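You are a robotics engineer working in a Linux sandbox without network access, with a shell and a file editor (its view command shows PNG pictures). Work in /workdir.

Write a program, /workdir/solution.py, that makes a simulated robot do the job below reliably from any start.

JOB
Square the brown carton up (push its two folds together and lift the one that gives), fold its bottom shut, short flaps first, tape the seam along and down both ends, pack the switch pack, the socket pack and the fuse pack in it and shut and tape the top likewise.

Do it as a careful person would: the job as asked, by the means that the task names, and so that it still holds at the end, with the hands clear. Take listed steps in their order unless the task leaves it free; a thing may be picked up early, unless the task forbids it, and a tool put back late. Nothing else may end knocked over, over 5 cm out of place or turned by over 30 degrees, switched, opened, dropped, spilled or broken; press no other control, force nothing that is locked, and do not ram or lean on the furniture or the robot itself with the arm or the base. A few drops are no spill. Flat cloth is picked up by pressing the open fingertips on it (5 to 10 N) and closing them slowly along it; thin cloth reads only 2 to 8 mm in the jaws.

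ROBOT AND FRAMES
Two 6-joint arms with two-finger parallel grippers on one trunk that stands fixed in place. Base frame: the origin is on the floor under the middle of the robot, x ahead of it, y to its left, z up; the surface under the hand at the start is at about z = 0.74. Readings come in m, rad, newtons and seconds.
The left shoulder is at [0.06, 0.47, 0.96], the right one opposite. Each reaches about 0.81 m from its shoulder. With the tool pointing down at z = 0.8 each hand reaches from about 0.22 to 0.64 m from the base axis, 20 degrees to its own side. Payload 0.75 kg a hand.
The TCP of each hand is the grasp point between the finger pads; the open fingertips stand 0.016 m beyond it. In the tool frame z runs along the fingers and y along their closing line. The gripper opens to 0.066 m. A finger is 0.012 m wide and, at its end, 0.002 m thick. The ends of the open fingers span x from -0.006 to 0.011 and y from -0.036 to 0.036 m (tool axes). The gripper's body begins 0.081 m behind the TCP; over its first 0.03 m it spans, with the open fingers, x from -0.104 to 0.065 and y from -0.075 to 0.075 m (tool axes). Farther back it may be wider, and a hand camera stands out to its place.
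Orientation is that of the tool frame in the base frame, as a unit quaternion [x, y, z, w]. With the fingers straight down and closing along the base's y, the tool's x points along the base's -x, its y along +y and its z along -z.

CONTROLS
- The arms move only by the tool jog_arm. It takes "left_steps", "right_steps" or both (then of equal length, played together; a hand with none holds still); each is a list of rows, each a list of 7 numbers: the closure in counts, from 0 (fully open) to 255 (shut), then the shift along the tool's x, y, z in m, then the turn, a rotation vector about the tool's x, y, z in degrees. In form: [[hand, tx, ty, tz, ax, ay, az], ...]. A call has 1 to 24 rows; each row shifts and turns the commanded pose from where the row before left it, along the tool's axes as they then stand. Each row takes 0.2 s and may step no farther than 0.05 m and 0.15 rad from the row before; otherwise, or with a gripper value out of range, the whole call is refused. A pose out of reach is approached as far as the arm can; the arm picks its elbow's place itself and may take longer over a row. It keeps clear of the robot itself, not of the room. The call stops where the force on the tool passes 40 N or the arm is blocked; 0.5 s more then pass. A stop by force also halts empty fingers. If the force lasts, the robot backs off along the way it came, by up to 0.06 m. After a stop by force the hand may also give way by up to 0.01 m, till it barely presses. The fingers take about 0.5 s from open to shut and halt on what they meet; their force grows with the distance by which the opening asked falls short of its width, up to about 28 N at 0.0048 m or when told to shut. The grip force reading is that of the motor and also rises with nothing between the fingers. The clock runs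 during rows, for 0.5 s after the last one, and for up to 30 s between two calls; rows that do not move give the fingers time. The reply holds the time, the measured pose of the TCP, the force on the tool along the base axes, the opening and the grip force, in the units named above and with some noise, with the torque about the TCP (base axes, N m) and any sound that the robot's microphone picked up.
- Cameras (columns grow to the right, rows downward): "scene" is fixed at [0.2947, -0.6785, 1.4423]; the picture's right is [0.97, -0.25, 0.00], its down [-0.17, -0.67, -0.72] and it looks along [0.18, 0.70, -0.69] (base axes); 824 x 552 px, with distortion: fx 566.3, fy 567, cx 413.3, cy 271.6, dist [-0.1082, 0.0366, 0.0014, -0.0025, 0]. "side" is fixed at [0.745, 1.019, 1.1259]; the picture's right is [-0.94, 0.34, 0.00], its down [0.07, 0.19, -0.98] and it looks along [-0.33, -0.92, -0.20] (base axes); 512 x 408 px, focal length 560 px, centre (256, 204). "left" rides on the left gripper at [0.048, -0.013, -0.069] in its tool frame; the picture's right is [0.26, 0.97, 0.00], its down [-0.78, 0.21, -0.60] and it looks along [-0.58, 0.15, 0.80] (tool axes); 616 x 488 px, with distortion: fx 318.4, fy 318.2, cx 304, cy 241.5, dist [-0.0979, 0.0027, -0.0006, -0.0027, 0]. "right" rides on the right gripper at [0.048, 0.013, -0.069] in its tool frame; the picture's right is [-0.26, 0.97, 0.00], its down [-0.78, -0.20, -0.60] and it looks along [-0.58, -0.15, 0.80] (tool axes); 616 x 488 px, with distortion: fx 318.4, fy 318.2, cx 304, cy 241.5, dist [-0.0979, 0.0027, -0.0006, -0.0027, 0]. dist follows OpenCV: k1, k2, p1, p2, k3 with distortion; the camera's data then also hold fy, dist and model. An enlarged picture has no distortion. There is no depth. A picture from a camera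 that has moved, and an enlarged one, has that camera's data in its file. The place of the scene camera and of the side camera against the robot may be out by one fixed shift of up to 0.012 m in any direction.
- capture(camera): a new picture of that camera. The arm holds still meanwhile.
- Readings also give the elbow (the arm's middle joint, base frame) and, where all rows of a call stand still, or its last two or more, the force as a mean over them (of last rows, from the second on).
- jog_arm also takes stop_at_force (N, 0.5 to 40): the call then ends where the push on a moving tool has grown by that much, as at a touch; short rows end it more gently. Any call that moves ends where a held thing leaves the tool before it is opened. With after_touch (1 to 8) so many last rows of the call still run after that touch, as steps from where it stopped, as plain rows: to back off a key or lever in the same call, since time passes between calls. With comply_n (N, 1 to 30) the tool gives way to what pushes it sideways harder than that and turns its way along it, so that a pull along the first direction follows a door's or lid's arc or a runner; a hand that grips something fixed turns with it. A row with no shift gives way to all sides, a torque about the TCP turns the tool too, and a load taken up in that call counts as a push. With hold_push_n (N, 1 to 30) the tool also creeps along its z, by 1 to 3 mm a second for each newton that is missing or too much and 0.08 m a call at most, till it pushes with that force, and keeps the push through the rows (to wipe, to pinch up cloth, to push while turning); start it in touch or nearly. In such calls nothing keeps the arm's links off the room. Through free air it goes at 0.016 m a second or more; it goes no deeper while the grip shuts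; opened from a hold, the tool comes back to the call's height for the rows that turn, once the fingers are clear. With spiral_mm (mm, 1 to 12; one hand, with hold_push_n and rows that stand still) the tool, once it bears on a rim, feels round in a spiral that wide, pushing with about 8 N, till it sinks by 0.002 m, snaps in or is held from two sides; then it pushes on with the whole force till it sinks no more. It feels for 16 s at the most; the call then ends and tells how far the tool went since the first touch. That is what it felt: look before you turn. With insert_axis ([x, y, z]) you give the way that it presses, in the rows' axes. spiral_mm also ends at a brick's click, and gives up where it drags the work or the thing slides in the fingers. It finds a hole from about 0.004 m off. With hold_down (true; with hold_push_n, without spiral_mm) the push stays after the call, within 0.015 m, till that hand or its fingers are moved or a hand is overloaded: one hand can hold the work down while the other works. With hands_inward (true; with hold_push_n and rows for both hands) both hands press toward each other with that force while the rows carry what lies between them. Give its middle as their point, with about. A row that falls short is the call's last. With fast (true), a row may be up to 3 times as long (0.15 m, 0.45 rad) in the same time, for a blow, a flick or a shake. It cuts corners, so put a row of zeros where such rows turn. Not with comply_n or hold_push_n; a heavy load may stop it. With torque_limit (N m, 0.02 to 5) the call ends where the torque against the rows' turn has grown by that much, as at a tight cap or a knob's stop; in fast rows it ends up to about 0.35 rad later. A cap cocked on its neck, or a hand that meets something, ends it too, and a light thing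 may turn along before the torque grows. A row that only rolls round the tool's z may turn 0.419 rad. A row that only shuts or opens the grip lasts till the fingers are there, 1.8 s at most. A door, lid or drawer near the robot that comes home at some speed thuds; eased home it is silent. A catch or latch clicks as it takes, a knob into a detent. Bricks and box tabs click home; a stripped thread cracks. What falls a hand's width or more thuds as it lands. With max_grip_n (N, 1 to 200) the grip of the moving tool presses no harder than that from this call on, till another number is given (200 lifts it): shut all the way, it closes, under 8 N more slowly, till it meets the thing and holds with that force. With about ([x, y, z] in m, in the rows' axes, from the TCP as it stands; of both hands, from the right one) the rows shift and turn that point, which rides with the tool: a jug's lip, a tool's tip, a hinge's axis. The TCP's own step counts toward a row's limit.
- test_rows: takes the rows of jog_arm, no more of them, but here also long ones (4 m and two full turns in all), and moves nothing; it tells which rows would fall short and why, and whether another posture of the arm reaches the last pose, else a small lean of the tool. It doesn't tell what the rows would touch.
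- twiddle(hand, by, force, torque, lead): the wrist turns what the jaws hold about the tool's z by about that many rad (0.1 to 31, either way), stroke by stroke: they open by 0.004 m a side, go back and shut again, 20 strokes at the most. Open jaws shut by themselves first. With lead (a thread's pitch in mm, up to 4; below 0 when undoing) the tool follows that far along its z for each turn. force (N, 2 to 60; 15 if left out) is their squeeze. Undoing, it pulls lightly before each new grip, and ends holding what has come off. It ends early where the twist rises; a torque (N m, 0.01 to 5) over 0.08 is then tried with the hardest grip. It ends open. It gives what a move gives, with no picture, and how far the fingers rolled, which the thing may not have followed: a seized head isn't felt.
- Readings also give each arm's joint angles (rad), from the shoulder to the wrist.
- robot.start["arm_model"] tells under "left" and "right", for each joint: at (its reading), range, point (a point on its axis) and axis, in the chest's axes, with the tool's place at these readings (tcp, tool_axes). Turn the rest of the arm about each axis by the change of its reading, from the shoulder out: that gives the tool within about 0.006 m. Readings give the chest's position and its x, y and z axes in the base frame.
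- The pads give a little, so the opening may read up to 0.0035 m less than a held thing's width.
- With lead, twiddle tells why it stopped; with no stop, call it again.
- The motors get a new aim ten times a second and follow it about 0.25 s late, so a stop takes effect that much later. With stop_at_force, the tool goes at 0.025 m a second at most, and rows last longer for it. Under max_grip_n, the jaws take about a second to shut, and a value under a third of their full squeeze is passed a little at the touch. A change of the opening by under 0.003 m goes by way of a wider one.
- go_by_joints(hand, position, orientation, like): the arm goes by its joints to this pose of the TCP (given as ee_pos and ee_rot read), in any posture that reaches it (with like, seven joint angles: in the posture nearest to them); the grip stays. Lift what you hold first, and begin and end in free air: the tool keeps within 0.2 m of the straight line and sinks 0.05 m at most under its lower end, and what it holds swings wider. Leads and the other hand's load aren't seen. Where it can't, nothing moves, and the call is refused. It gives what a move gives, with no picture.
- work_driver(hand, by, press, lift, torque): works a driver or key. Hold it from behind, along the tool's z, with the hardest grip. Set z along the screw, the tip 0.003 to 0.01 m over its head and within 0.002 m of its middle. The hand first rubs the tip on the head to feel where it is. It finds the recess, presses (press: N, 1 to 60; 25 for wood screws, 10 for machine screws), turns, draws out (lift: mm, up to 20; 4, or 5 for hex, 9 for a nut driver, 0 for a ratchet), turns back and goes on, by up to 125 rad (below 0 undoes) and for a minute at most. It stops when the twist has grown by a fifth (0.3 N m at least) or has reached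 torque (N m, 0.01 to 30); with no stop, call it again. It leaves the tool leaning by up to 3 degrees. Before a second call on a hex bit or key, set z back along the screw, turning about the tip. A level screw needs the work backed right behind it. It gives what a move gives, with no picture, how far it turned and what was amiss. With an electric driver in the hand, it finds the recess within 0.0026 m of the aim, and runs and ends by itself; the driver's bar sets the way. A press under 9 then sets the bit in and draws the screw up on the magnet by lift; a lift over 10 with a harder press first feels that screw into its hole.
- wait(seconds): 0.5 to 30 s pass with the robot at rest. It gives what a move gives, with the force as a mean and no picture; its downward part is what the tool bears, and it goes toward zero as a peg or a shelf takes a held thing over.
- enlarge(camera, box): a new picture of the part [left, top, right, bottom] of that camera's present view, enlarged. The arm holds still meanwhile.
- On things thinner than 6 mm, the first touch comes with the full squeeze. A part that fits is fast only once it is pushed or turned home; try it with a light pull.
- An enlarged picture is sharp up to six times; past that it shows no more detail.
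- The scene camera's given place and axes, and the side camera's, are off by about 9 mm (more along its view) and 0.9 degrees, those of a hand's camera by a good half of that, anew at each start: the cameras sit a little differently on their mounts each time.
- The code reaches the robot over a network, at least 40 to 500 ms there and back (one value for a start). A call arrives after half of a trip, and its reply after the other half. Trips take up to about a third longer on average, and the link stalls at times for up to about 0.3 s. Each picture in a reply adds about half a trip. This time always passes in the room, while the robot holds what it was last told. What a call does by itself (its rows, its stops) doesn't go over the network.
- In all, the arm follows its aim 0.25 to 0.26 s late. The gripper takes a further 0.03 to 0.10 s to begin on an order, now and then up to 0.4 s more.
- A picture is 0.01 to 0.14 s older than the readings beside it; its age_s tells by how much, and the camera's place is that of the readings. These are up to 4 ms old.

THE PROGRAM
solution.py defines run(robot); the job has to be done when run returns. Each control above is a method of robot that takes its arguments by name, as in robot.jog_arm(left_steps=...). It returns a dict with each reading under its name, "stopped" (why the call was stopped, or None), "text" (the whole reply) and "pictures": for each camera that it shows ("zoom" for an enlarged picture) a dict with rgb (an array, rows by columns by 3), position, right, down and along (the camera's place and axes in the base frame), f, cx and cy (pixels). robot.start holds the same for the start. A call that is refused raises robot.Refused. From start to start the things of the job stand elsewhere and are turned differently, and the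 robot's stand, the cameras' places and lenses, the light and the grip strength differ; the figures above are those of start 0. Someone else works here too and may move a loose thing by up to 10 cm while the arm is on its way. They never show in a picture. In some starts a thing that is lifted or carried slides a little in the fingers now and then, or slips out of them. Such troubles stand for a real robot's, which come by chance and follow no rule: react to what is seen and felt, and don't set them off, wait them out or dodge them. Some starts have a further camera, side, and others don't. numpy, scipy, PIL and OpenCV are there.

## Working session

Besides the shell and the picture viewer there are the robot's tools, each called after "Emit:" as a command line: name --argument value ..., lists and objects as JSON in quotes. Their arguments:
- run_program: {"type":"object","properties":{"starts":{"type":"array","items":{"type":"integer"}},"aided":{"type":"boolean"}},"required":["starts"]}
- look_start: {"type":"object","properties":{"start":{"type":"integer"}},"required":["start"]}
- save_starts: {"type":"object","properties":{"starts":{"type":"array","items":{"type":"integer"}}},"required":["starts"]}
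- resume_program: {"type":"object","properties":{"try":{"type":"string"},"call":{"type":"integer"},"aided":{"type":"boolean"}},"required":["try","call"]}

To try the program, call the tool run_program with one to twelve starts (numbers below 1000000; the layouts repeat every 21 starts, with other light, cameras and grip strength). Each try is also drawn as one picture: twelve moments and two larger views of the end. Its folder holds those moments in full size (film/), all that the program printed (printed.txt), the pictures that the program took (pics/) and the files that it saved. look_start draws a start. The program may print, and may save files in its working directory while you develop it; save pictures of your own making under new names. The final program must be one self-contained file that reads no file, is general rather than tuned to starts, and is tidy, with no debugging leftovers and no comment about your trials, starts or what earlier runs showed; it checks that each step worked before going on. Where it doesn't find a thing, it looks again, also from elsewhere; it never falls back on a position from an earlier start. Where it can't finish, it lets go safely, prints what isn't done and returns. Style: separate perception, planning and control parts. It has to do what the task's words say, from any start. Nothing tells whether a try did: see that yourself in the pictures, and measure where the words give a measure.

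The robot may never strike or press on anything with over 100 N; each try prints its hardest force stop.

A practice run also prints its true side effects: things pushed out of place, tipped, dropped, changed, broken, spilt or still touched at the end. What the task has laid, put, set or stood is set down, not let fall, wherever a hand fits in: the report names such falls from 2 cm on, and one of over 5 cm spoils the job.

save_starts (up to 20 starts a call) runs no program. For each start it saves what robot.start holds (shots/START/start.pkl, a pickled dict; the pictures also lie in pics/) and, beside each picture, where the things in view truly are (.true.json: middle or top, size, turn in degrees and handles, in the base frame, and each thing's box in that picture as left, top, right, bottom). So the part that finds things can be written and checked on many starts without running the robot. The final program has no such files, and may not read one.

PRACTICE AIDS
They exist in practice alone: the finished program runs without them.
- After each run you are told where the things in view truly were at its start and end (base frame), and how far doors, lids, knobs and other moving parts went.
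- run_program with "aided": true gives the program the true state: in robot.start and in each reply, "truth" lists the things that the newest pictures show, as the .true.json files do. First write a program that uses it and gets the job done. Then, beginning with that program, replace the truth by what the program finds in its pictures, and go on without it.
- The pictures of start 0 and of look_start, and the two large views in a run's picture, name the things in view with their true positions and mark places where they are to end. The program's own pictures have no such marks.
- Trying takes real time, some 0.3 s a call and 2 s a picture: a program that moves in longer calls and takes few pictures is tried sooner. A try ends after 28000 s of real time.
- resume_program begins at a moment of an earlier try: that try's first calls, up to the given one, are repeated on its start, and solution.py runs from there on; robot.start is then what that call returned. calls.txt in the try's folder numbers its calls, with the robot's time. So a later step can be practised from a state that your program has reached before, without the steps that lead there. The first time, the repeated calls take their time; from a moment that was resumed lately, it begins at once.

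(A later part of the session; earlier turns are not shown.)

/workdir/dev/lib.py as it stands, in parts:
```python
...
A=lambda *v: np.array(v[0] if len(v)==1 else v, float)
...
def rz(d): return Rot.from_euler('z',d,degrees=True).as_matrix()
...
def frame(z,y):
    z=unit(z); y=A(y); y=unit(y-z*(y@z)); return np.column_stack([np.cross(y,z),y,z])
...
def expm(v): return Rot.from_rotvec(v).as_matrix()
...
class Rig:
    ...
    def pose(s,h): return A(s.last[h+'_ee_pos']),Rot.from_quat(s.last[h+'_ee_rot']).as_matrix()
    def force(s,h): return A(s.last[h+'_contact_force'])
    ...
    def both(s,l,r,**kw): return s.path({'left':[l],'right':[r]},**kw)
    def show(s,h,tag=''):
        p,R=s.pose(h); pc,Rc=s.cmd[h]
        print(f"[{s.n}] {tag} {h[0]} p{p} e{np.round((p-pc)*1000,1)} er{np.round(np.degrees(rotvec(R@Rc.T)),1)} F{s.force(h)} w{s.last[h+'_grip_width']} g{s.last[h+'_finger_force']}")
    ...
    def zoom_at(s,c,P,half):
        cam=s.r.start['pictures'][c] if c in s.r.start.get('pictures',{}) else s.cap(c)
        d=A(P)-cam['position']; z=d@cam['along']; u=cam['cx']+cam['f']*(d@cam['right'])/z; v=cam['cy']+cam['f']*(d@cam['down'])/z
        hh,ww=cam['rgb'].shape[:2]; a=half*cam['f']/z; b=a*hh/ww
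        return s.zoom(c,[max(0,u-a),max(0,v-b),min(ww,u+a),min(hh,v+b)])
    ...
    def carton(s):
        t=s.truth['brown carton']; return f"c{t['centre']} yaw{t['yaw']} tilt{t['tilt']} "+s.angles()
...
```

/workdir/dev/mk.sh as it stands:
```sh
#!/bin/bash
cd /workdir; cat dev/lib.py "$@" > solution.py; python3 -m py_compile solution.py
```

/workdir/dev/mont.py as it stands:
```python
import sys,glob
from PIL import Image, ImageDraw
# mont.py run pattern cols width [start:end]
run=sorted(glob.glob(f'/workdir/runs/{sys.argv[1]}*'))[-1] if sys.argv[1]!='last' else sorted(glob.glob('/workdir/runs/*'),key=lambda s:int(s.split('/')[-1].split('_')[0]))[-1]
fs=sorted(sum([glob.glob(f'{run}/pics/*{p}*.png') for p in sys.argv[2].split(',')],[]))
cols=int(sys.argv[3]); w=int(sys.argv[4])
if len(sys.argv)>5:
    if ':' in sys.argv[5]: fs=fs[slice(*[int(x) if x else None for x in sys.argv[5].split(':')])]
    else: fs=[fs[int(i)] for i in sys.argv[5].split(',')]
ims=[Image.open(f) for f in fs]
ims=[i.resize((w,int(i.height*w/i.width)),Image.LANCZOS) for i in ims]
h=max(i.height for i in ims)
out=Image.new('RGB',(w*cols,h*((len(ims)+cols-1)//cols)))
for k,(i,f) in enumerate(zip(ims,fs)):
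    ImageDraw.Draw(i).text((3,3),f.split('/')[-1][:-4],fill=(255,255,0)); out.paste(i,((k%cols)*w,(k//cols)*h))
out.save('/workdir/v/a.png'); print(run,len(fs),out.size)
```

View /workdir/v/a.png

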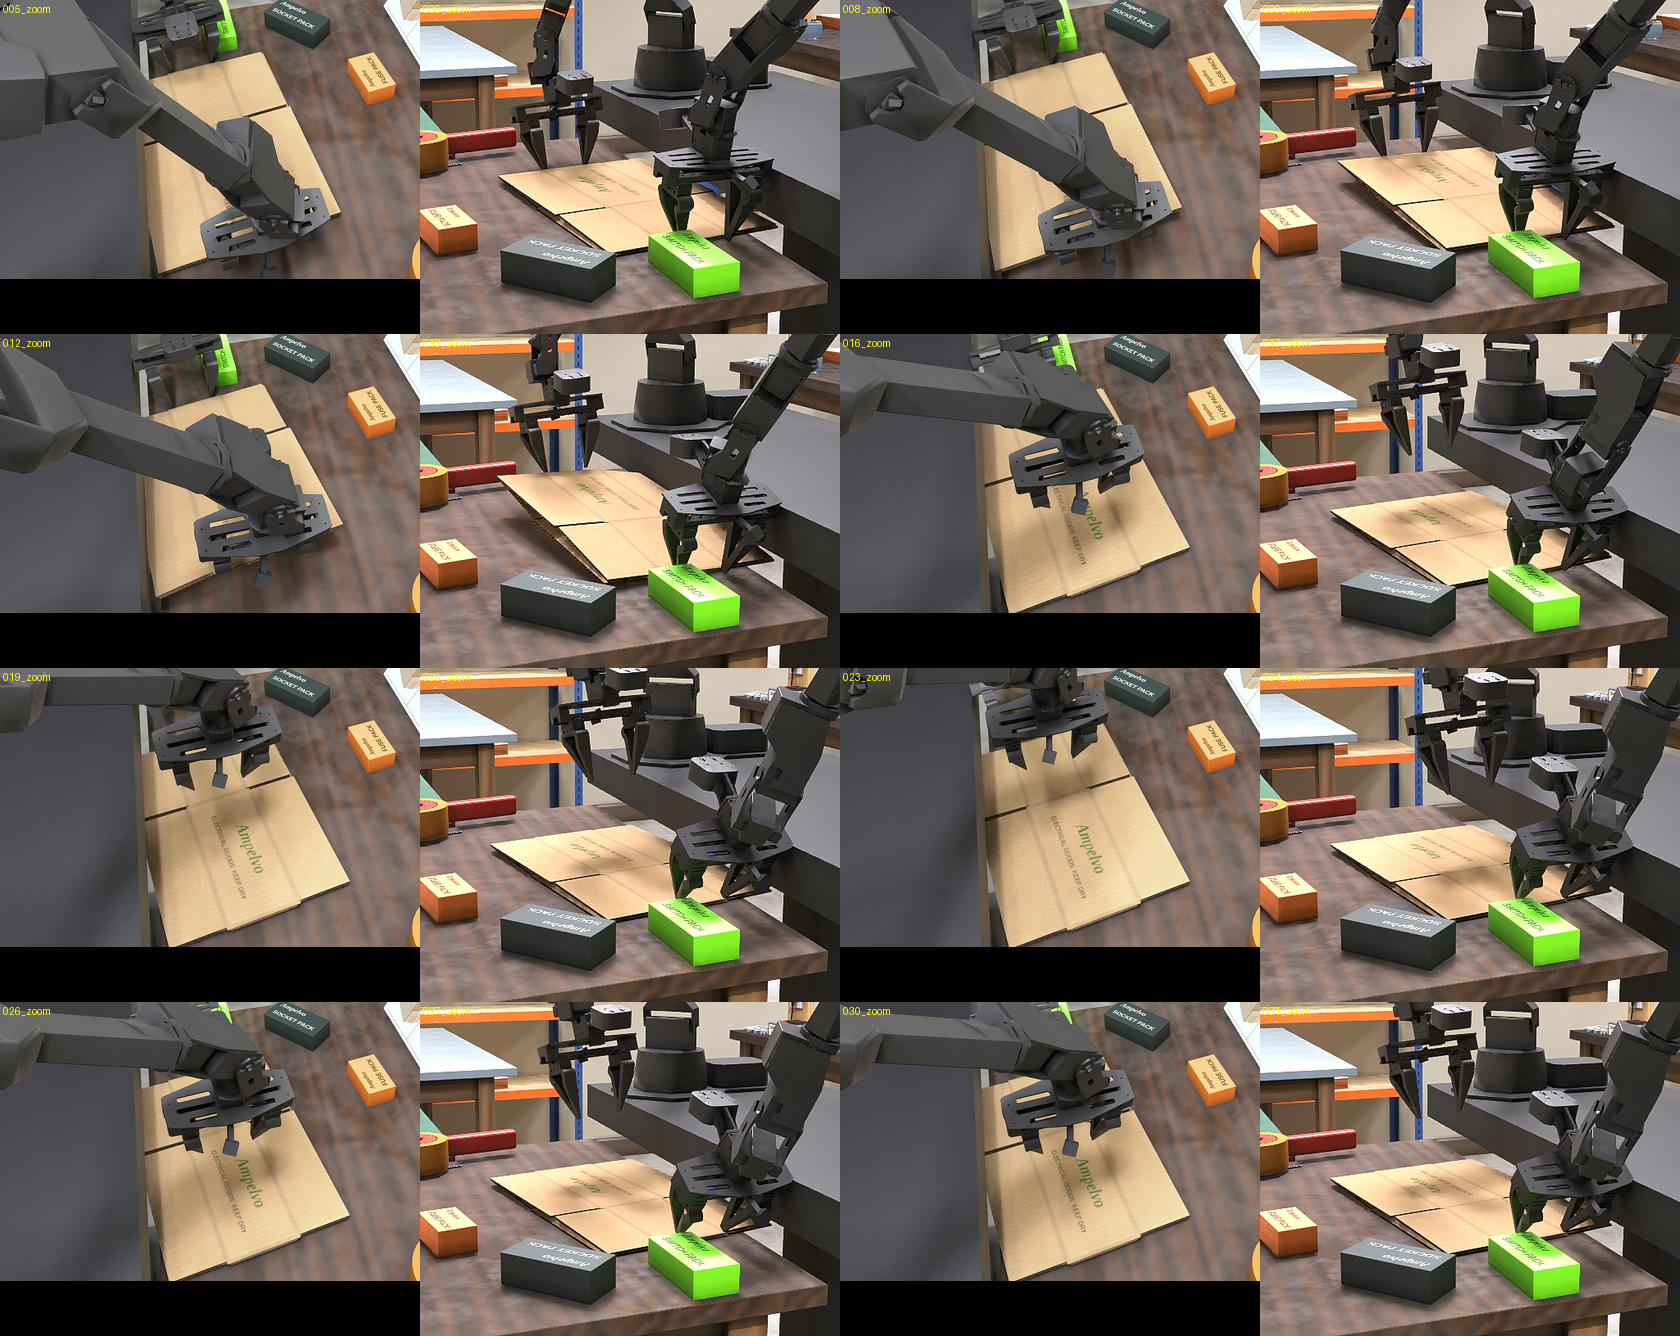

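```bash
cd /workdir; cat >> dev/lib.py <<'EOF'
Z=A(0,0,1)
def cs(d): return math.cos(math.radians(d)),math.sin(math.radians(d))
EOF
cat > dev/e2.py <<'EOF'
def run(robot):
    g=Rig(robot)
    t=g.truth['brown carton']; c=A(t['centre']); c[2]=0.74; u=rz(t['yaw'])@A(1,0,0); v=np.cross([0,0,1],u)
    Lf=c-0.11*u; K=c+0.11*u; Rf=c+0.26*u
    def tool(inward,tilt):
        z=-Z*math.cos(math.radians(tilt))+inward*math.sin(math.radians(tilt))
        return frame(z,np.cross(Z,inward))
    RL=tool(u,12); RR=tool(-u,12)
    tip=lambda P,R: P-R@A(-0.006,0,0.016)
    def look():
        g.zoom_at('scene',c+0.075*u+0.05*Z,0.3); g.zoom_at('side',c+0.075*u+0.05*Z,0.3); print(g.carton())
    g.both((tip(Lf-0.018*u+0.06*Z,RL),RL),(tip(Rf+0.018*u+0.06*Z,RR),RR))
    g.both((tip(Lf-0.018*u-0.003*Z,RL),RL),(tip(Rf+0.018*u-0.003*Z,RR),RR),step=0.01); g.show('left'); g.show('right')
    dl,dr=[(g.pose(h)[0]-g.cmd[h][0])*Z-0.003*Z for h in H]
    for k,d in enumerate((0.004,0.012,0.02,0.028,0.036,0.044)):
        up=max(0,k-1)*0.004
        g.both((tip(Lf+d*u-0.001*Z+dl,RL),RL),(tip(Rf-d*u+(up-0.001)*Z+dr,RR),RR),step=0.004); g.show('left',d); g.show('right',d); print(g.carton())
        if g.truth['left wall']['now']>10 or g.last['stopped']: break
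    look()
EOF
dev/mk.sh dev/e2.py
```

```text
(no output)
```

Emit:
run_program --starts '[14]' --aided true

```text
start 14: the program ran to its end; ended at 14 s after 9 calls; force stops 1, the hardest at 40 N; side effects: pk carton is still touched; pk carton left is still touched; picture: runs/006_start14/film.png
truly, at the start (base frame, m): brown carton middle [0.422, -0.093, 0.742], turned -86.0 degrees; switch pack middle [0.364, 0.114, 0.757], turned -40.0 degrees; brown carton inside top [0.378, -0.096, 0.818], turned -86.0 degrees; socket pack middle [0.512, 0.14, 0.759], turned 134.0 degrees; fuse pack middle [0.654, 0.108, 0.757], turned -80.0 degrees; brown carton front bottom flap middle [0.334, -0.1, 0.742], turned to 0.0 degrees (shut 90.0, open 0.0); brown carton left bottom flap middle [0.335, -0.064, 0.748], turned to 0.0 degrees (shut 90.0, open 0.0); brown carton back bottom flap middle [0.344, -0.249, 0.751], turned to 0.0 degrees (shut 90.0, open 0.0); brown carton left wall middle [0.42, -0.058, 0.748], turned to 2.0 degrees (shut 90.0, open 0.0); brown carton back wall middle [0.433, -0.243, 0.751], turned to 178.0 degrees (shut 90.0, open 0.0); brown carton right bottom flap middle [0.351, -0.284, 0.744], turned to -0.0 degrees (shut 90.0, open 0.0); brown carton right wall middle [0.436, -0.278, 0.744], turned to 2.0 degrees (shut 90.0, open 0.0); brown carton left top flap middle [0.505, -0.052, 0.748], turned to 0.0 degrees (shut 90.0, open 0.0); brown carton front top flap middle [0.511, -0.087, 0.742], turned to 0.0 degrees (shut 90.0, open 0.0); brown carton back top flap middle [0.522, -0.236, 0.751], turned to 0.0 degrees (shut 90.0, open 0.0); brown carton right top flap middle [0.52, -0.272, 0.744], turned to -0.0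 degrees (shut 90.0, open 0.0)
truly, at the end (base frame, m): brown carton middle [0.434, -0.097, 0.742], turned -88.0 degrees; switch pack middle [0.364, 0.114, 0.757], turned -40.0 degrees; brown carton inside top [0.389, -0.099, 0.818], turned -88.0 degrees; socket pack middle [0.512, 0.14, 0.759], turned 134.0 degrees; fuse pack middle [0.654, 0.108, 0.757], turned -80.0 degrees; brown carton right wall middle [0.439, -0.283, 0.744], turned to 2.0 degrees (shut 90.0, open 0.0); brown carton left wall middle [0.432, -0.062, 0.748], turned to 2.0 degrees (shut 90.0, open 0.0); brown carton back wall middle [0.438, -0.247, 0.751], turned to 178.0 degrees (shut 90.0, open 0.0); brown carton left top flap middle [0.517, -0.06, 0.748], turned to 0.0 degrees (shut 90.0, open 0.0); brown carton right bottom flap middle [0.355, -0.285, 0.744], turned to 0.0 degrees (shut 90.0, open 0.0); brown carton right top flap middle [0.524, -0.28, 0.744], turned to -0.0 degrees (shut 90.0, open 0.0); brown carton left bottom flap middle [0.347, -0.065, 0.748], turned to 0.0 degrees (shut 90.0, open 0.0); brown carton back bottom flap middle [0.35, -0.25, 0.751], turned to 0.0 degrees (shut 90.0, open 0.0); brown carton back top flap middle [0.527, -0.244, 0.751], turned to 0.0 degrees (shut 90.0, open 0.0); brown carton front top flap middle [0.522, -0.095, 0.742], turned to 0.0 degrees (shut 90.0, open 0.0); brown carton front bottom flap middle [0.345, -0.1, 0.742], turned to 0.1 degrees (shut 90.0, open 0.0)
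truly, parts that move: brown carton front bottom flap turns from 90 (shut) to 0 (open) degrees: 0 at the start, 0 to 0.1 on the way, 0.1 at the end; brown carton left bottom flap turns from 90 (shut) to 0 (open) degrees: 0 at the start, 0 to 0 on the way, 0 at the end; brown carton back bottom flap turns from 90 (shut) to 0 (open) degrees: 0 at the start, 0 to 0 on the way, 0 at the end; brown carton left wall turns from 90 (shut) to 0 (open) degrees: 2 at the start, 2 to 2.1 on the way, 2 at the end; brown carton back wall turns from 90 (shut) to 0 (open) degrees: 178 at the start, 178 to 178 on the way, 178 at the end; brown carton right bottom flap turns from 90 (shut) to 0 (open) degrees: -0 at the start, -0 to -0 on the way, 0 at the end; brown carton right wall turns from 90 (shut) to 0 (open) degrees: 2 at the start, 2 to 2.1 on the way, 2 at the end; brown carton left top flap turns from 90 (shut) to 0 (open) degrees: 0 at the start, 0 to 0 on the way, 0 at the end
[2]  l p[0.4118 0.0398 0.7575] e[-0.6 -4.1  6.1] er[-0.5 -0.1  0.2] F[-0.6  0.2  3.7] w0.0657 g0.1
[2]  r p[ 0.443  -0.3744  0.7581] e[1.  5.1 6.7] er[ 1.1 -0.3 -0.1] F[-4.3 -1.1 13.9] w0.0654 g0.0
[3] 0.004 l p[0.4148 0.0241 0.7581] e[0.8 2.2 1.6] er[0.  0.2 0.1] F[-7.3 11.3  3.3] w0.0658 g0.0
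[3] 0.004 r p[ 0.4405 -0.3597  0.7583] e[ 0.  -2.2  1.2] er[ 0.8 -0.1 -0.7] F[-2.7 -3.2  4.3] w0.0659 g0.1
c[0.422, -0.092, 0.742] yaw-86.0 tilt0 bbf=0 btf=0 bw=178 fbf=0 ftf=0 lbf=0 ltf=0 lw=2 rbf=0 rtf=-0 rw=2
[4] 0.012 l p[0.4176 0.0232 0.7578] e[3.1 9.3 1.3] er[1.  0.5 0.1] F[-12.3  19.7   8.5] w0.066 g0.1
[4] 0.012 r p[ 0.4403 -0.36    0.7582] e[  0.4 -10.4   1.1] er[ 0.6  0.1 -0.7] F[-7.6 -8.1  5.4] w0.0659 g0.0
c[0.424, -0.093, 0.742] yaw-86.0 tilt0 bbf=0 btf=0 bw=178 fbf=0 ftf=0 lbf=0 ltf=0 lw=2 rbf=0 rtf=-0 rw=2
[5] 0.02 l p[0.422  0.0217 0.7577] e[ 6.9 15.7  1.2] er[1.7 0.6 0.2] F[-14.7  24.6  10.4] w0.0659 g0.1
[5] 0.02 r p[ 0.4417 -0.3615  0.7587] e[  2.3 -19.9  -2.4] er[-0.1  0.1 -0.9] F[ -3.2 -12.3   0.2] w0.0659 g0.2
c[0.428, -0.095, 0.742] yaw-87.0 tilt0 bbf=0 btf=0 bw=178 fbf=0 ftf=0 lbf=0 ltf=0 lw=2 rbf=0 rtf=-0 rw=2
[6] 0.028 l p[0.4271 0.0204 0.7573] e[11.5 22.4  0.8] er[2.2 0.7 0.3] F[-16.9  29.4  14.3] w0.0661 g0.0
[6] 0.028 r p[ 0.4418 -0.3631  0.7594] e[  3.  -29.5  -5.7] er[-0.6  0.4 -1.3] F[ -2.7 -17.7  -2.7] w0.0659 g0.1
c[0.431, -0.096, 0.742] yaw-88.0 tilt0 bbf=0 btf=0 bw=178 fbf=0 ftf=0 lbf=0 ltf=0 lw=2 rbf=0 rtf=-0 rw=2
  STOP stopped in row 3 (left hand): the force on the tool passed its limit at 40 N (the readings are from after the stop); the commanded pose is now the measured one
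[7] 0.036 l p[0.4304 0.02   0.7577] e[0. 0. 0.] er[0. 0. 0.] F[ 7.6 -9.1  0.8] w0.0661 g0.1
[7] 0.036 r p[ 0.4416 -0.3642  0.7595] e[0. 0. 0.] er[0. 0. 0.] F[-2.3 -0.2  1.3] w0.0659 g0.1
c[0.433, -0.097, 0.742] yaw-88.0 tilt0 bbf=0 btf=0 bw=178 fbf=0 ftf=0 lbf=0 ltf=0 lw=2 rbf=0 rtf=-0 rw=2
c[0.434, -0.097, 0.742] yaw-88.0 tilt0 bbf=0 btf=0 bw=178 fbf=0 ftf=0 lbf=0 ltf=0 lw=2 rbf=0 rtf=-0 rw=2
```

```bash
cd /workdir; python3 dev/mont.py last zoom 2 600
```

```text
/workdir/runs/006_start14 2 (1200, 478)
```

View /workdir/v/a.png

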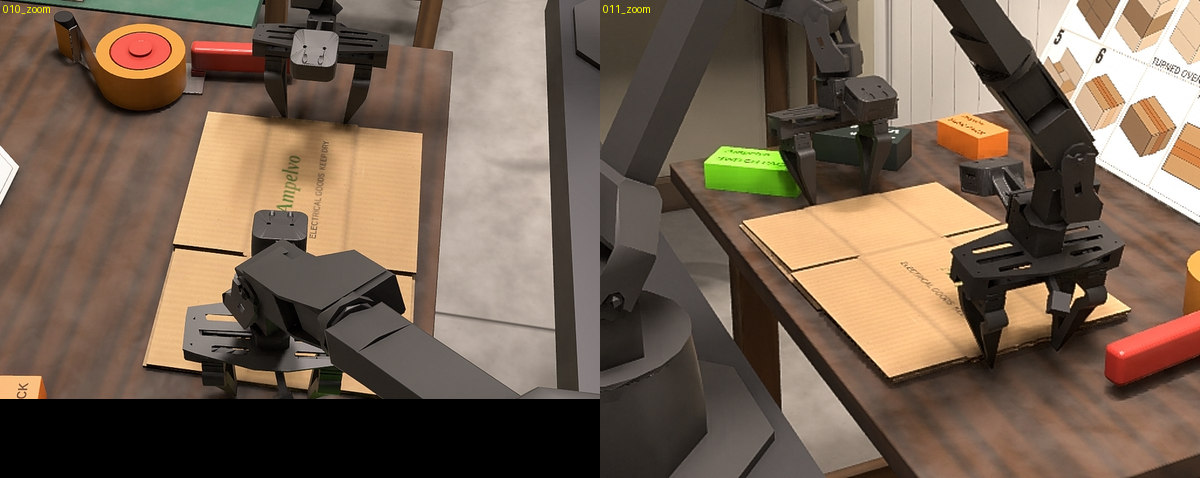

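```bash
cd /workdir; cat > dev/e2.py <<'EOF'
def run(robot):
    g=Rig(robot)
    t=g.truth['brown carton']; c=A(t['centre']); c[2]=0.74; u=rz(t['yaw'])@A(1,0,0); v=np.cross([0,0,1],u)
    Lf=c-0.11*u; K=c+0.11*u; Rf=c+0.26*u
    def tool(inward,tilt):
        z=-Z*math.cos(math.radians(tilt))+inward*math.sin(math.radians(tilt))
        return frame(z,np.cross(Z,inward))
    RL=tool(u,12); RR=tool(-u,12)
    tip=lambda P,R: P-R@A(-0.006,0,0.016)
    def look():
        g.zoom_at('scene',Rf,0.1); g.zoom_at('side',c+0.075*u+0.05*Z,0.3); g.zoom_at('side',Rf+0.02*Z,0.08);g.zoom_at('side',Lf+0.02*Z,0.08); print(g.carton())
    g.both((tip(Lf-0.018*u+0.06*Z,RL),RL),(tip(Rf+0.018*u+0.06*Z,RR),RR))
    g.both((tip(Lf-0.018*u-0.003*Z,RL),RL),(tip(Rf+0.018*u-0.003*Z,RR),RR),step=0.01)
    dl,dr=[(g.pose(h)[0]-g.cmd[h][0])*Z-0.003*Z for h in H]
    for k,(d,ul,ur) in enumerate(((0.004,0,0),(0.012,0,0.01),(0.018,0.005,0.03),(0.024,0.008,0.04),(0.03,0.008,0.045),(0.036,0.008,0.05),(0.042,0.008,0.055))):
        g.both((tip(Lf+d*0.7*u+(ul-0.001)*Z+dl,RL),RL),(tip(Rf-d*1.3*u+(ur-0.001)*Z+dr,RR),RR),step=0.004); g.show('left',d); g.show('right',d); print(g.carton())
        if k==2: look()
        if g.truth['left wall']['now']>10 or g.last['stopped']: break
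    look()
EOF
dev/mk.sh dev/e2.py
```

```text
(no output)
```

Emit:
run_program --starts '[14]' --aided true

```text
start 14: the program ran to its end; ended at 22 s after 17 calls; force stops 1, the hardest at 40 N; side effects: pk carton is still touched; pk carton left is still touched; picture: runs/007_start14/film.png
truly, at the start (base frame, m): brown carton middle [0.422, -0.093, 0.742], turned -86.0 degrees; switch pack middle [0.364, 0.114, 0.757], turned -40.0 degrees; brown carton inside top [0.378, -0.096, 0.818], turned -86.0 degrees; socket pack middle [0.512, 0.14, 0.759], turned 134.0 degrees; fuse pack middle [0.654, 0.108, 0.757], turned -80.0 degrees; brown carton front bottom flap middle [0.334, -0.1, 0.742], turned to 0.0 degrees (shut 90.0, open 0.0); brown carton left bottom flap middle [0.335, -0.064, 0.748], turned to 0.0 degrees (shut 90.0, open 0.0); brown carton back bottom flap middle [0.344, -0.249, 0.751], turned to 0.0 degrees (shut 90.0, open 0.0); brown carton left wall middle [0.42, -0.058, 0.748], turned to 2.0 degrees (shut 90.0, open 0.0); brown carton back wall middle [0.433, -0.243, 0.751], turned to 178.0 degrees (shut 90.0, open 0.0); brown carton right bottom flap middle [0.351, -0.284, 0.744], turned to -0.0 degrees (shut 90.0, open 0.0); brown carton right wall middle [0.436, -0.278, 0.744], turned to 2.0 degrees (shut 90.0, open 0.0); brown carton left top flap middle [0.505, -0.052, 0.748], turned to 0.0 degrees (shut 90.0, open 0.0); brown carton front top flap middle [0.511, -0.087, 0.742], turned to 0.0 degrees (shut 90.0, open 0.0); brown carton back top flap middle [0.522, -0.236, 0.751], turned to 0.0 degrees (shut 90.0, open 0.0); brown carton right top flap middle [0.52, -0.272, 0.744], turned to -0.0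 degrees (shut 90.0, open 0.0)
truly, at the end (base frame, m): brown carton middle [0.431, -0.089, 0.754], turned -87.0 degrees; switch pack middle [0.364, 0.114, 0.757], turned -40.0 degrees; brown carton inside top [0.386, -0.083, 0.83], turned -87.0 degrees; socket pack middle [0.512, 0.14, 0.759], turned 134.0 degrees; fuse pack middle [0.654, 0.108, 0.757], turned -80.0 degrees; brown carton left wall middle [0.429, -0.054, 0.757], turned to 2.1 degrees (shut 90.0, open 0.0); brown carton right wall middle [0.44, -0.273, 0.778], turned to 2.1 degrees (shut 90.0, open 0.0); brown carton left top flap middle [0.514, -0.05, 0.757], turned to 0.0 degrees (shut 90.0, open 0.0); brown carton back wall middle [0.438, -0.237, 0.78], turned to 178.0 degrees (shut 90.0, open 0.0); brown carton left bottom flap middle [0.345, -0.058, 0.757], turned to 0.0 degrees (shut 90.0, open 0.0); brown carton right bottom flap middle [0.355, -0.277, 0.778], turned to -0.0 degrees (shut 90.0, open 0.0); brown carton right top flap middle [0.525, -0.269, 0.778], turned to -0.0 degrees (shut 90.0, open 0.0); brown carton front top flap middle [0.52, -0.085, 0.754], turned to 0.0 degrees (shut 90.0, open 0.0); brown carton front bottom flap middle [0.342, -0.094, 0.754], turned to 0.0 degrees (shut 90.0, open 0.0); brown carton back bottom flap middle [0.349, -0.241, 0.78], turned to 0.0 degrees (shut 90.0, open 0.0); brown carton back top flap middle [0.527, -0.233, 0.78], turned to 0.0 degrees (shut 90.0, open 0.0)
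truly, parts that move: brown carton front bottom flap turns from 90 (shut) to 0 (open) degrees: 0 at the start, 0 to 0 on the way, 0 at the end; brown carton left bottom flap turns from 90 (shut) to 0 (open) degrees: 0 at the start, 0 to 0 on the way, 0 at the end; brown carton back bottom flap turns from 90 (shut) to 0 (open) degrees: 0 at the start, 0 to 0 on the way, 0 at the end; brown carton left wall turns from 90 (shut) to 0 (open) degrees: 2 at the start, 2 to 2.1 on the way, 2.1 at the end; brown carton back wall turns from 90 (shut) to 0 (open) degrees: 178 at the start, 178 to 178 on the way, 178 at the end; brown carton right bottom flap turns from 90 (shut) to 0 (open) degrees: -0 at the start, -0 to -0 on the way, -0 at the end; brown carton right wall turns from 90 (shut) to 0 (open) degrees: 2 at the start, 2 to 2.1 on the way, 2.1 at the end; brown carton left top flap turns from 90 (shut) to 0 (open) degrees: 0 at the start, 0 to 0 on the way, 0 at the end
0
[3] 0.004 r p[ 0.4403 -0.3582  0.7583] e[-0.1 -1.8  1.2] er[ 0.8 -0.1 -0.7] F[-3.  -3.   4.6] w0.0659 g0.1
c[0.423, -0.091, 0.742] yaw-86.0 tilt0 bbf=0 btf=0 bw=178 fbf=0 ftf=0 lbf=0 ltf=0 lw=2 rbf=-0 rtf=-0 rw=2
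[4] 0.012 l p[0.4182 0.0258 0.7579] e[3.9 8.3 1.4] er[0.7 0.6 0.3] F[-11.9  18.1   7.5] w0.0656 g0.1
[4] 0.012 r p[ 0.4379 -0.3577  0.7588] e[ -1.8 -11.7  -8.3] er[ 0.2  0.9 -0.8] F[ 1.6 -6.8 -5.8] w0.0659 g0.0
c[0.423, -0.091, 0.742] yaw-87.0 tilt0 bbf=0 btf=0 bw=178 fbf=0 ftf=0 lbf=0 ltf=0 lw=2 rbf=-0 rtf=-0 rw=2
[5] 0.018 l p[0.4193 0.0261 0.7577] e[ 4.7 12.8 -3.8] er[1.4 0.6 0. ] F[-11.5  18.3   4.3] w0.0659 g0.0
[5] 0.018 r p[ 0.4385 -0.3565  0.7778] e[ -0.6 -18.3  -9.3] er[-0.2  1.3 -1. ] F[  0.2 -10.8  -6.8] w0.0659 g0.0
c[0.424, -0.09, 0.748] yaw-87.0 tilt3 bbf=0 btf=0 bw=178 fbf=0 ftf=0 lbf=0 ltf=0 lw=2 rbf=-0 rtf=-0 rw=2
c[0.424, -0.09, 0.748] yaw-87.0 tilt3 bbf=0 btf=0 bw=178 fbf=0 ftf=0 lbf=0 ltf=0 lw=2 rbf=-0 rtf=-0 rw=2
[10] 0.024 l p[0.4223 0.0276 0.7578] e[ 7.4 18.5 -6.7] er[2.1 0.9 0.1] F[-12.9  22.7   3.7] w0.0659 g0.1
[10] 0.024 r p[ 0.439  -0.3542  0.7881] e[  0.4 -23.8  -9. ] er[-0.3  1.2 -1.3] F[ -0.3 -12.4  -5.8] w0.0659 g0.1
c[0.426, -0.089, 0.751] yaw-87.0 tilt5 bbf=0 btf=0 bw=178 fbf=0 ftf=0 lbf=0 ltf=0 lw=2 rbf=-0 rtf=-0 rw=2
[11] 0.03 l p[0.4236 0.0277 0.7578] e[ 8.4 22.7 -6.7] er[2.5 0.9 0.2] F[-15.5  27.1   7.1] w0.0656 g0.1
[11] 0.03 r p[ 0.4408 -0.354   0.7919] e[  2.7 -31.4 -10.2] er[-0.8  1.1 -1.7] F[ -0.5 -16.3  -4.9] w0.0659 g0.1
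c[0.427, -0.089, 0.752] yaw-87.0 tilt5 bbf=0 btf=0 bw=178 fbf=0 ftf=0 lbf=0 ltf=0 lw=2 rbf=-0 rtf=-0 rw=2
[12] 0.036 l p[0.4259 0.0272 0.7577] e[10.5 26.4 -6.8] er[3.1 1.  0.2] F[-18.8  32.2   8.9] w0.0657 g0.0
[12] 0.036 r p[ 0.4418 -0.3539  0.7971] e[  4.3 -39.  -10. ] er[-1.2  0.9 -2.1] F[ -0.4 -18.5  -3.6] w0.0658 g0.0
c[0.429, -0.089, 0.753] yaw-87.0 tilt6 bbf=0 btf=0 bw=178 fbf=0 ftf=0 lbf=0 ltf=0 lw=2 rbf=-0 rtf=-0 rw=2
  STOP stopped in row 3 (left hand): the force on the tool passed its limit at 40 N (the readings are from after the stop); the commanded pose is now the measured one
[13] 0.042 l p[0.428  0.0268 0.7577] e[0. 0. 0.] er[0. 0. 0.] F[ 7.9 -7.1  2.5] w0.0658 g0.1
[13] 0.042 r p[ 0.4433 -0.354   0.8003] e[0. 0. 0.] er[0. 0. 0.] F[-0.6 -0.3  1.7] w0.0659 g0.1
c[0.431, -0.089, 0.754] yaw-87.0 tilt7 bbf=0 btf=0 bw=178 fbf=0 ftf=0 lbf=0 ltf=0 lw=2 rbf=-0 rtf=-0 rw=2
c[0.431, -0.089, 0.754] yaw-87.0 tilt6 bbf=0 btf=0 bw=178 fbf=0 ftf=0 lbf=0 ltf=0 lw=2 rbf=-0 rtf=-0 rw=2
```

```bash
cd /workdir; python3 dev/mont.py last zoom 4 450
```

```text
/workdir/runs/007_start14 8 (1800, 716)
```

View /workdir/v/a.png

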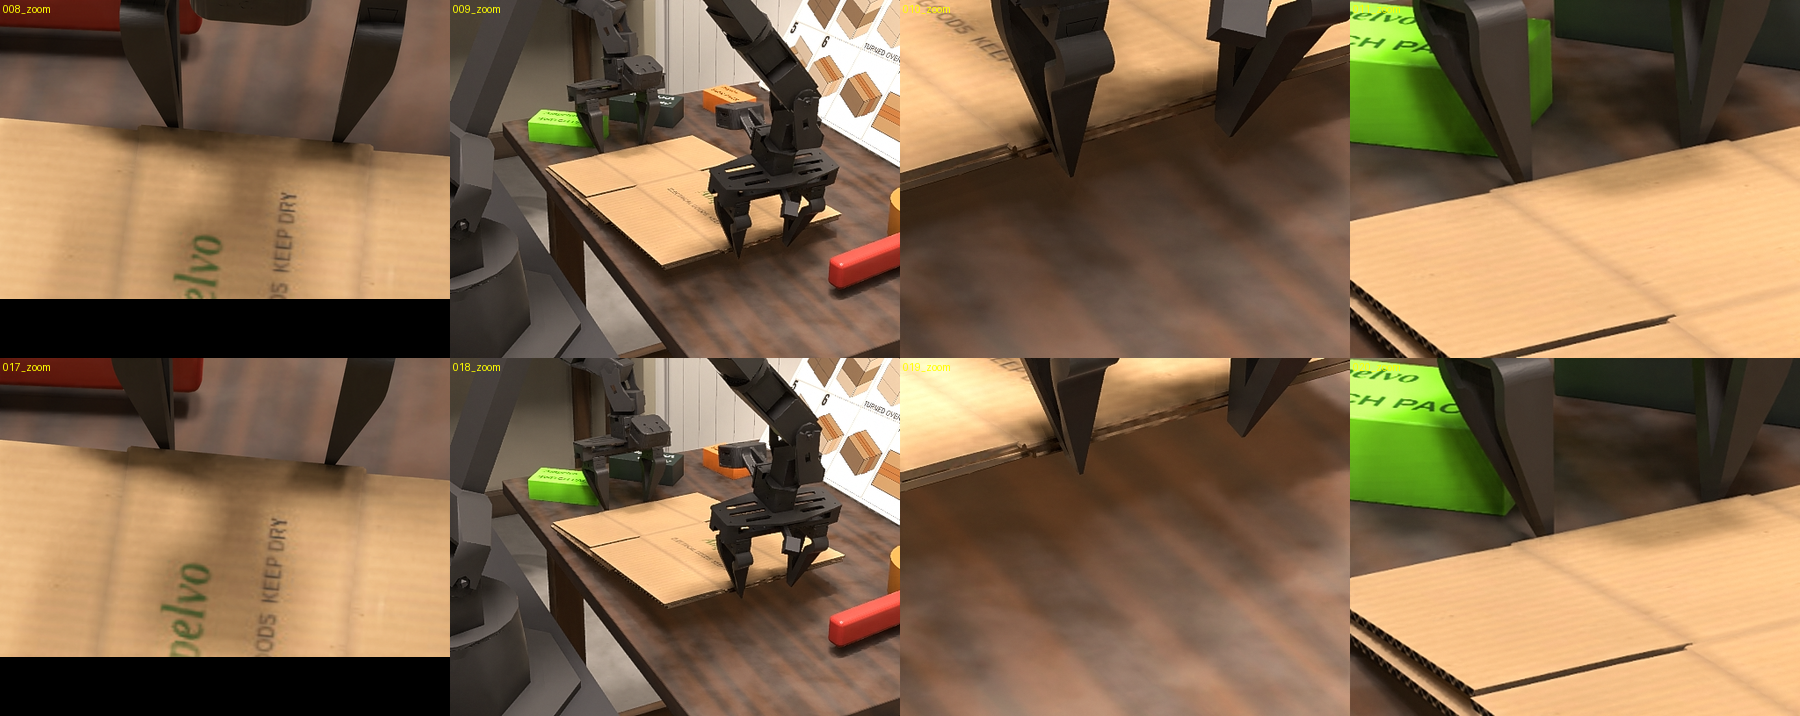

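```bash
cd /workdir
cat > dev/e2.py <<'EOF'
def run(robot):
    g=Rig(robot)
    def tool(inward,tilt):
        z=-Z*math.cos(math.radians(tilt))+inward*math.sin(math.radians(tilt))
        return frame(z,np.cross(Z,inward))
    def tip(P,R): return P-R@A(-0.006,0,0.016)
    for tl,tr,hl,hr in ((30,0,0,0),(25,25,0,0),(0,0,0,0),(28,28,0.003,0.008),(28,28,0.003,0.011),(28,28,0.005,0.006),(28,0,0.003,0)):
        t=g.truth['brown carton']; c=A(t['centre']); c[2]=0.74; u=rz(t['yaw'])@A(1,0,0)
        Lf=c-0.11*u; Rf=c+0.26*u
        RL=tool(u,tl); RR=tool(-u,tr)
        g.both((tip(Lf-0.014*u+0.04*Z,RL),RL),(tip(Rf+0.014*u+0.04*Z,RR),RR))
        g.both((tip(Lf-0.014*u-0.003*Z,RL),RL),(tip(Rf+0.014*u-0.003*Z,RR),RR),step=0.01)
        dl,dr=[(g.pose(h)[0]-g.cmd[h][0])*Z-0.003*Z for h in H]
        z0={h:g.pose(h)[0][2] for h in H}
        dl=dl+(hl+0.004*(hl>0))*Z; dr=dr+(hr+0.004*(hr>0))*Z
        g.both((tip(Lf-0.014*u+dl,RL),RL),(tip(Rf+0.014*u+dr,RR),RR),step=0.01)
        out=[]
        for k,(d,ul,ur) in enumerate(((0.006,0,0),(0.014,0.0,0.0),(0.016,0.022,0.025),(0.026,0.024,0.027),(0.034,0.024,0.027))):
            g.both((tip(Lf+d*0.7*u+ul*Z+dl,RL),RL),(tip(Rf-d*1.3*u+ur*Z+dr,RR),RR),step=0.005)
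            out.append((g.truth['left wall']['now'],g.truth['brown carton']['centre'][2],g.truth['brown carton']['tilt']))
            if k==0: out.append([round((g.pose(h)[0][2]-z0[h])*1000,1) for h in H])
            if g.truth['left wall']['now']>10 or g.last['stopped']: break
        print(tl,tr,hl,hr,out,g.force('left'),g.force('right'))
        if g.truth['left wall']['now']>10: break
        g.both((tip(Lf+0.006*u+dl+0.003*Z,RL),RL),(tip(Rf-0.008*u+dr+0.003*Z,RR),RR),step=0.01)
        g.both((tip(Lf-0.012*u+dl+0.005*Z,RL),RL),(tip(Rf+0.012*u+dr+0.005*Z,RR),RR),step=0.01)
    g.zoom_at('side',c+0.075*u+0.05*Z,0.3)
EOF
dev/mk.sh dev/e2.py
```

```text
(no output)
```

Emit:
run_program --starts '[14]' --aided true

```text
start 14: the program ran to its end; ended at 116 s after 71 calls; force stops 0; side effects: none; picture: runs/008_start14/film.png
truly, at the start (base frame, m): brown carton middle [0.422, -0.093, 0.742], turned -86.0 degrees; switch pack middle [0.364, 0.114, 0.757], turned -40.0 degrees; brown carton inside top [0.378, -0.096, 0.818], turned -86.0 degrees; socket pack middle [0.512, 0.14, 0.759], turned 134.0 degrees; fuse pack middle [0.654, 0.108, 0.757], turned -80.0 degrees; brown carton front bottom flap middle [0.334, -0.1, 0.742], turned to 0.0 degrees (shut 90.0, open 0.0); brown carton left bottom flap middle [0.335, -0.064, 0.748], turned to 0.0 degrees (shut 90.0, open 0.0); brown carton back bottom flap middle [0.344, -0.249, 0.751], turned to 0.0 degrees (shut 90.0, open 0.0); brown carton left wall middle [0.42, -0.058, 0.748], turned to 2.0 degrees (shut 90.0, open 0.0); brown carton back wall middle [0.433, -0.243, 0.751], turned to 178.0 degrees (shut 90.0, open 0.0); brown carton right bottom flap middle [0.351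, -0.284, 0.744], turned to -0.0 degrees (shut 90.0, open 0.0); brown carton right wall middle [0.436, -0.278, 0.744], turned to 2.0 degrees (shut 90.0, open 0.0); brown carton left top flap middle [0.505, -0.052, 0.748], turned to 0.0 degrees (shut 90.0, open 0.0); brown carton front top flap middle [0.511, -0.087, 0.742], turned to 0.0 degrees (shut 90.0, open 0.0); brown carton back top flap middle [0.522, -0.236, 0.751], turned to 0.0 degrees (shut 90.0, open 0.0); brown carton right top flap middle [0.52, -0.272, 0.744], turned to -0.0 degrees (shut 90.0, open 0.0)
truly, at the end (base frame, m): brown carton middle [0.443, 0.0, 0.742], turned -93.0 degrees; switch pack middle [0.37, 0.17, 0.757], turned -11.0 degrees; brown carton inside top [0.399, 0.002, 0.818], turned -93.0 degrees; socket pack middle [0.515, 0.159, 0.759], turned 144.0 degrees; fuse pack middle [0.654, 0.108, 0.757], turned -80.0 degrees; brown carton left wall middle [0.445, 0.035, 0.748], turned to 2.0 degrees (shut 90.0, open 0.0); brown carton right wall middle [0.435, -0.185, 0.744], turned to 2.0 degrees (shut 90.0, open 0.0); brown carton left bottom flap middle [0.36, 0.038, 0.748], turned to 0.0 degrees (shut 90.0, open 0.0); brown carton left top flap middle [0.53, 0.031, 0.748], turned to 0.0 degrees (shut 90.0, open 0.0); brown carton right top flap middle [0.52, -0.189, 0.744], turned to -0.0 degrees (shut 90.0, open 0.0); brown carton right bottom flap middle [0.35, -0.182, 0.744], turned to 0.0 degrees (shut 90.0, open 0.0); brown carton front bottom flap middle [0.355, 0.003, 0.742], turned to 0.1 degrees (shut 90.0, open 0.0); brown carton back wall middle [0.437, -0.15, 0.751], turned to 178.0 degrees (shut 90.0, open 0.0); brown carton front top flap middle [0.532, -0.004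, 0.742], turned to 0.2 degrees (shut 90.0, open 0.0); brown carton back top flap middle [0.526, -0.154, 0.751], turned to 0.1 degrees (shut 90.0, open 0.0); brown carton back bottom flap middle [0.348, -0.146, 0.751], turned to 0.1 degrees (shut 90.0, open 0.0)
truly, parts that move: brown carton front bottom flap turns from 90 (shut) to 0 (open) degrees: 0 at the start, 0 to 0.1 on the way, 0.1 at the end; brown carton left bottom flap turns from 90 (shut) to 0 (open) degrees: 0 at the start, 0 to 0 on the way, 0 at the end; brown carton back bottom flap turns from 90 (shut) to 0 (open) degrees: 0 at the start, 0 to 0.1 on the way, 0.1 at the end; brown carton left wall turns from 90 (shut) to 0 (open) degrees: 2 at the start, 2 to 2.1 on the way, 2 at the end; brown carton back wall turns from 90 (shut) to 0 (open) degrees: 178 at the start, 177.9 to 178 on the way, 178 at the end; brown carton right bottom flap turns from 90 (shut) to 0 (open) degrees: -0 at the start, -0.1 to -0 on the way, 0 at the end; brown carton right wall turns from 90 (shut) to 0 (open) degrees: 2 at the start, 2 to 2.1 on the way, 2 at the end; brown carton left top flap turns from 90 (shut) to 0 (open) degrees: 0 at the start, 0 to 0 on the way, 0 at the end
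30 0 0 0 [(2.0, 0.742, 0), [np.float64(2.6), np.float64(0.3)], (2.0, 0.742, 0), (2.1, 0.744, 1), (2.0, 0.742, 0), (2.0, 0.742, 0)] [-6.3  7.7  1.8] [-2.9 -2.2 -2.2]
25 25 0 0 [(2.0, 0.742, 0), [np.float64(2.9), np.float64(0.6)], (2.0, 0.742, 0), (2.0, 0.742, 0), (2.0, 0.742, 0), (2.0, 0.742, 0)] [-6.9  7.7  2.1] [-1.2 -1.  -5. ]
0 0 0 0 [(2.0, 0.742, 0), [np.float64(1.3), np.float64(1.6)], (2.0, 0.742, 0), (2.0, 0.748, 2), (2.0, 0.754, 2), (2.0, 0.757, 3)] [-12.4  27.6   2. ] [ -5.  -19.6   0.4]
28 28 0.003 0.008 [(2.0, 0.742, 0), [np.float64(9.4), np.float64(8.1)], (2.0, 0.742, 0), (2.0, 0.742, 0), (2.0, 0.742, 0), (2.0, 0.742, 0)] [-5.7  6.   0.7] [-1.5 -0.9 -2.1]
28 28 0.003 0.011 [(2.0, 0.742, 0), [np.float64(9.2), np.float64(11.1)], (2.0, 0.742, 0), (2.0, 0.742, 0), (2.0, 0.742, 0), (2.0, 0.742, 0)] [-5.9  6.2  0.6] [-2.3 -1.2 -1.9]
28 28 0.005 0.006 [(2.0, 0.742, 0), [np.float64(11.6), np.float64(6.6)], (2.0, 0.742, 0), (2.0, 0.742, 0), (2.0, 0.742, 0), (2.0, 0.742, 0)] [-5.2  5.4 -0.1] [-3.  -1.2 -2.3]
28 0 0.003 0 [(2.0, 0.742, 0), [np.float64(8.4), np.float64(3.7)], (2.0, 0.742, 0), (2.0, 0.742, 0), (2.0, 0.742, 0), (2.0, 0.742, 0)] [-6.8  5.4  0.1] [-6.2 -4.2  3. ]
```

```bash
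cd /workdir; cat > dev/e2.py <<'EOF'
def run(robot):
    g=Rig(robot)
    def tool(inward,tilt):
        z=-Z*math.cos(math.radians(tilt))+inward*math.sin(math.radians(tilt))
        return frame(z,np.cross(Z,inward))
    def tip(P,R): return P-R@A(-0.006,0,0.016)
    t=g.truth['brown carton']; c=A(t['centre']); c[2]=0.74; u=rz(t['yaw'])@A(1,0,0)
    Lf=c-0.11*u; Rf=c+0.26*u
    RL=tool(u,4); RR=tool(-u,4)
    g.both((tip(Lf-0.016*u+0.04*Z,RL),RL),(tip(Rf+0.016*u+0.04*Z,RR),RR))
    g.both((tip(Lf-0.016*u-0.003*Z,RL),RL),(tip(Rf+0.016*u-0.003*Z,RR),RR),step=0.01)
    dl,dr=[(g.pose(h)[0]-g.cmd[h][0])*Z-0.003*Z for h in H]
    def look():
        g.zoom_at('scene',c+0.075*u+0.05*Z,0.3); g.zoom_at('side',c+0.075*u+0.05*Z,0.3)
    for k,(d,up,ph) in enumerate(((0.006,-0.001,0),(0.02,0,0),(0.022,0.032,0),(0.024,0.032,10),(0.024,0.032,15),(0.024,0.032,20),(0.024,0.032,25),(0.024,0.034,30))):
        Q=expm(u*math.radians(ph))
        g.both((tip(Lf+d*0.75*u+up*Z+dl,Q@RL),Q@RL),(tip(Rf-d*1.25*u+up*Z+dr,Q@RR),Q@RR),step=0.005,turn=0.05)
        print(d,up,ph,g.force('left'),g.force('right'),g.carton())
        if g.truth['left wall']['now']>10 or g.last['stopped']: break
    look()
EOF
dev/mk.sh dev/e2.py
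```

```text
(no output)
```

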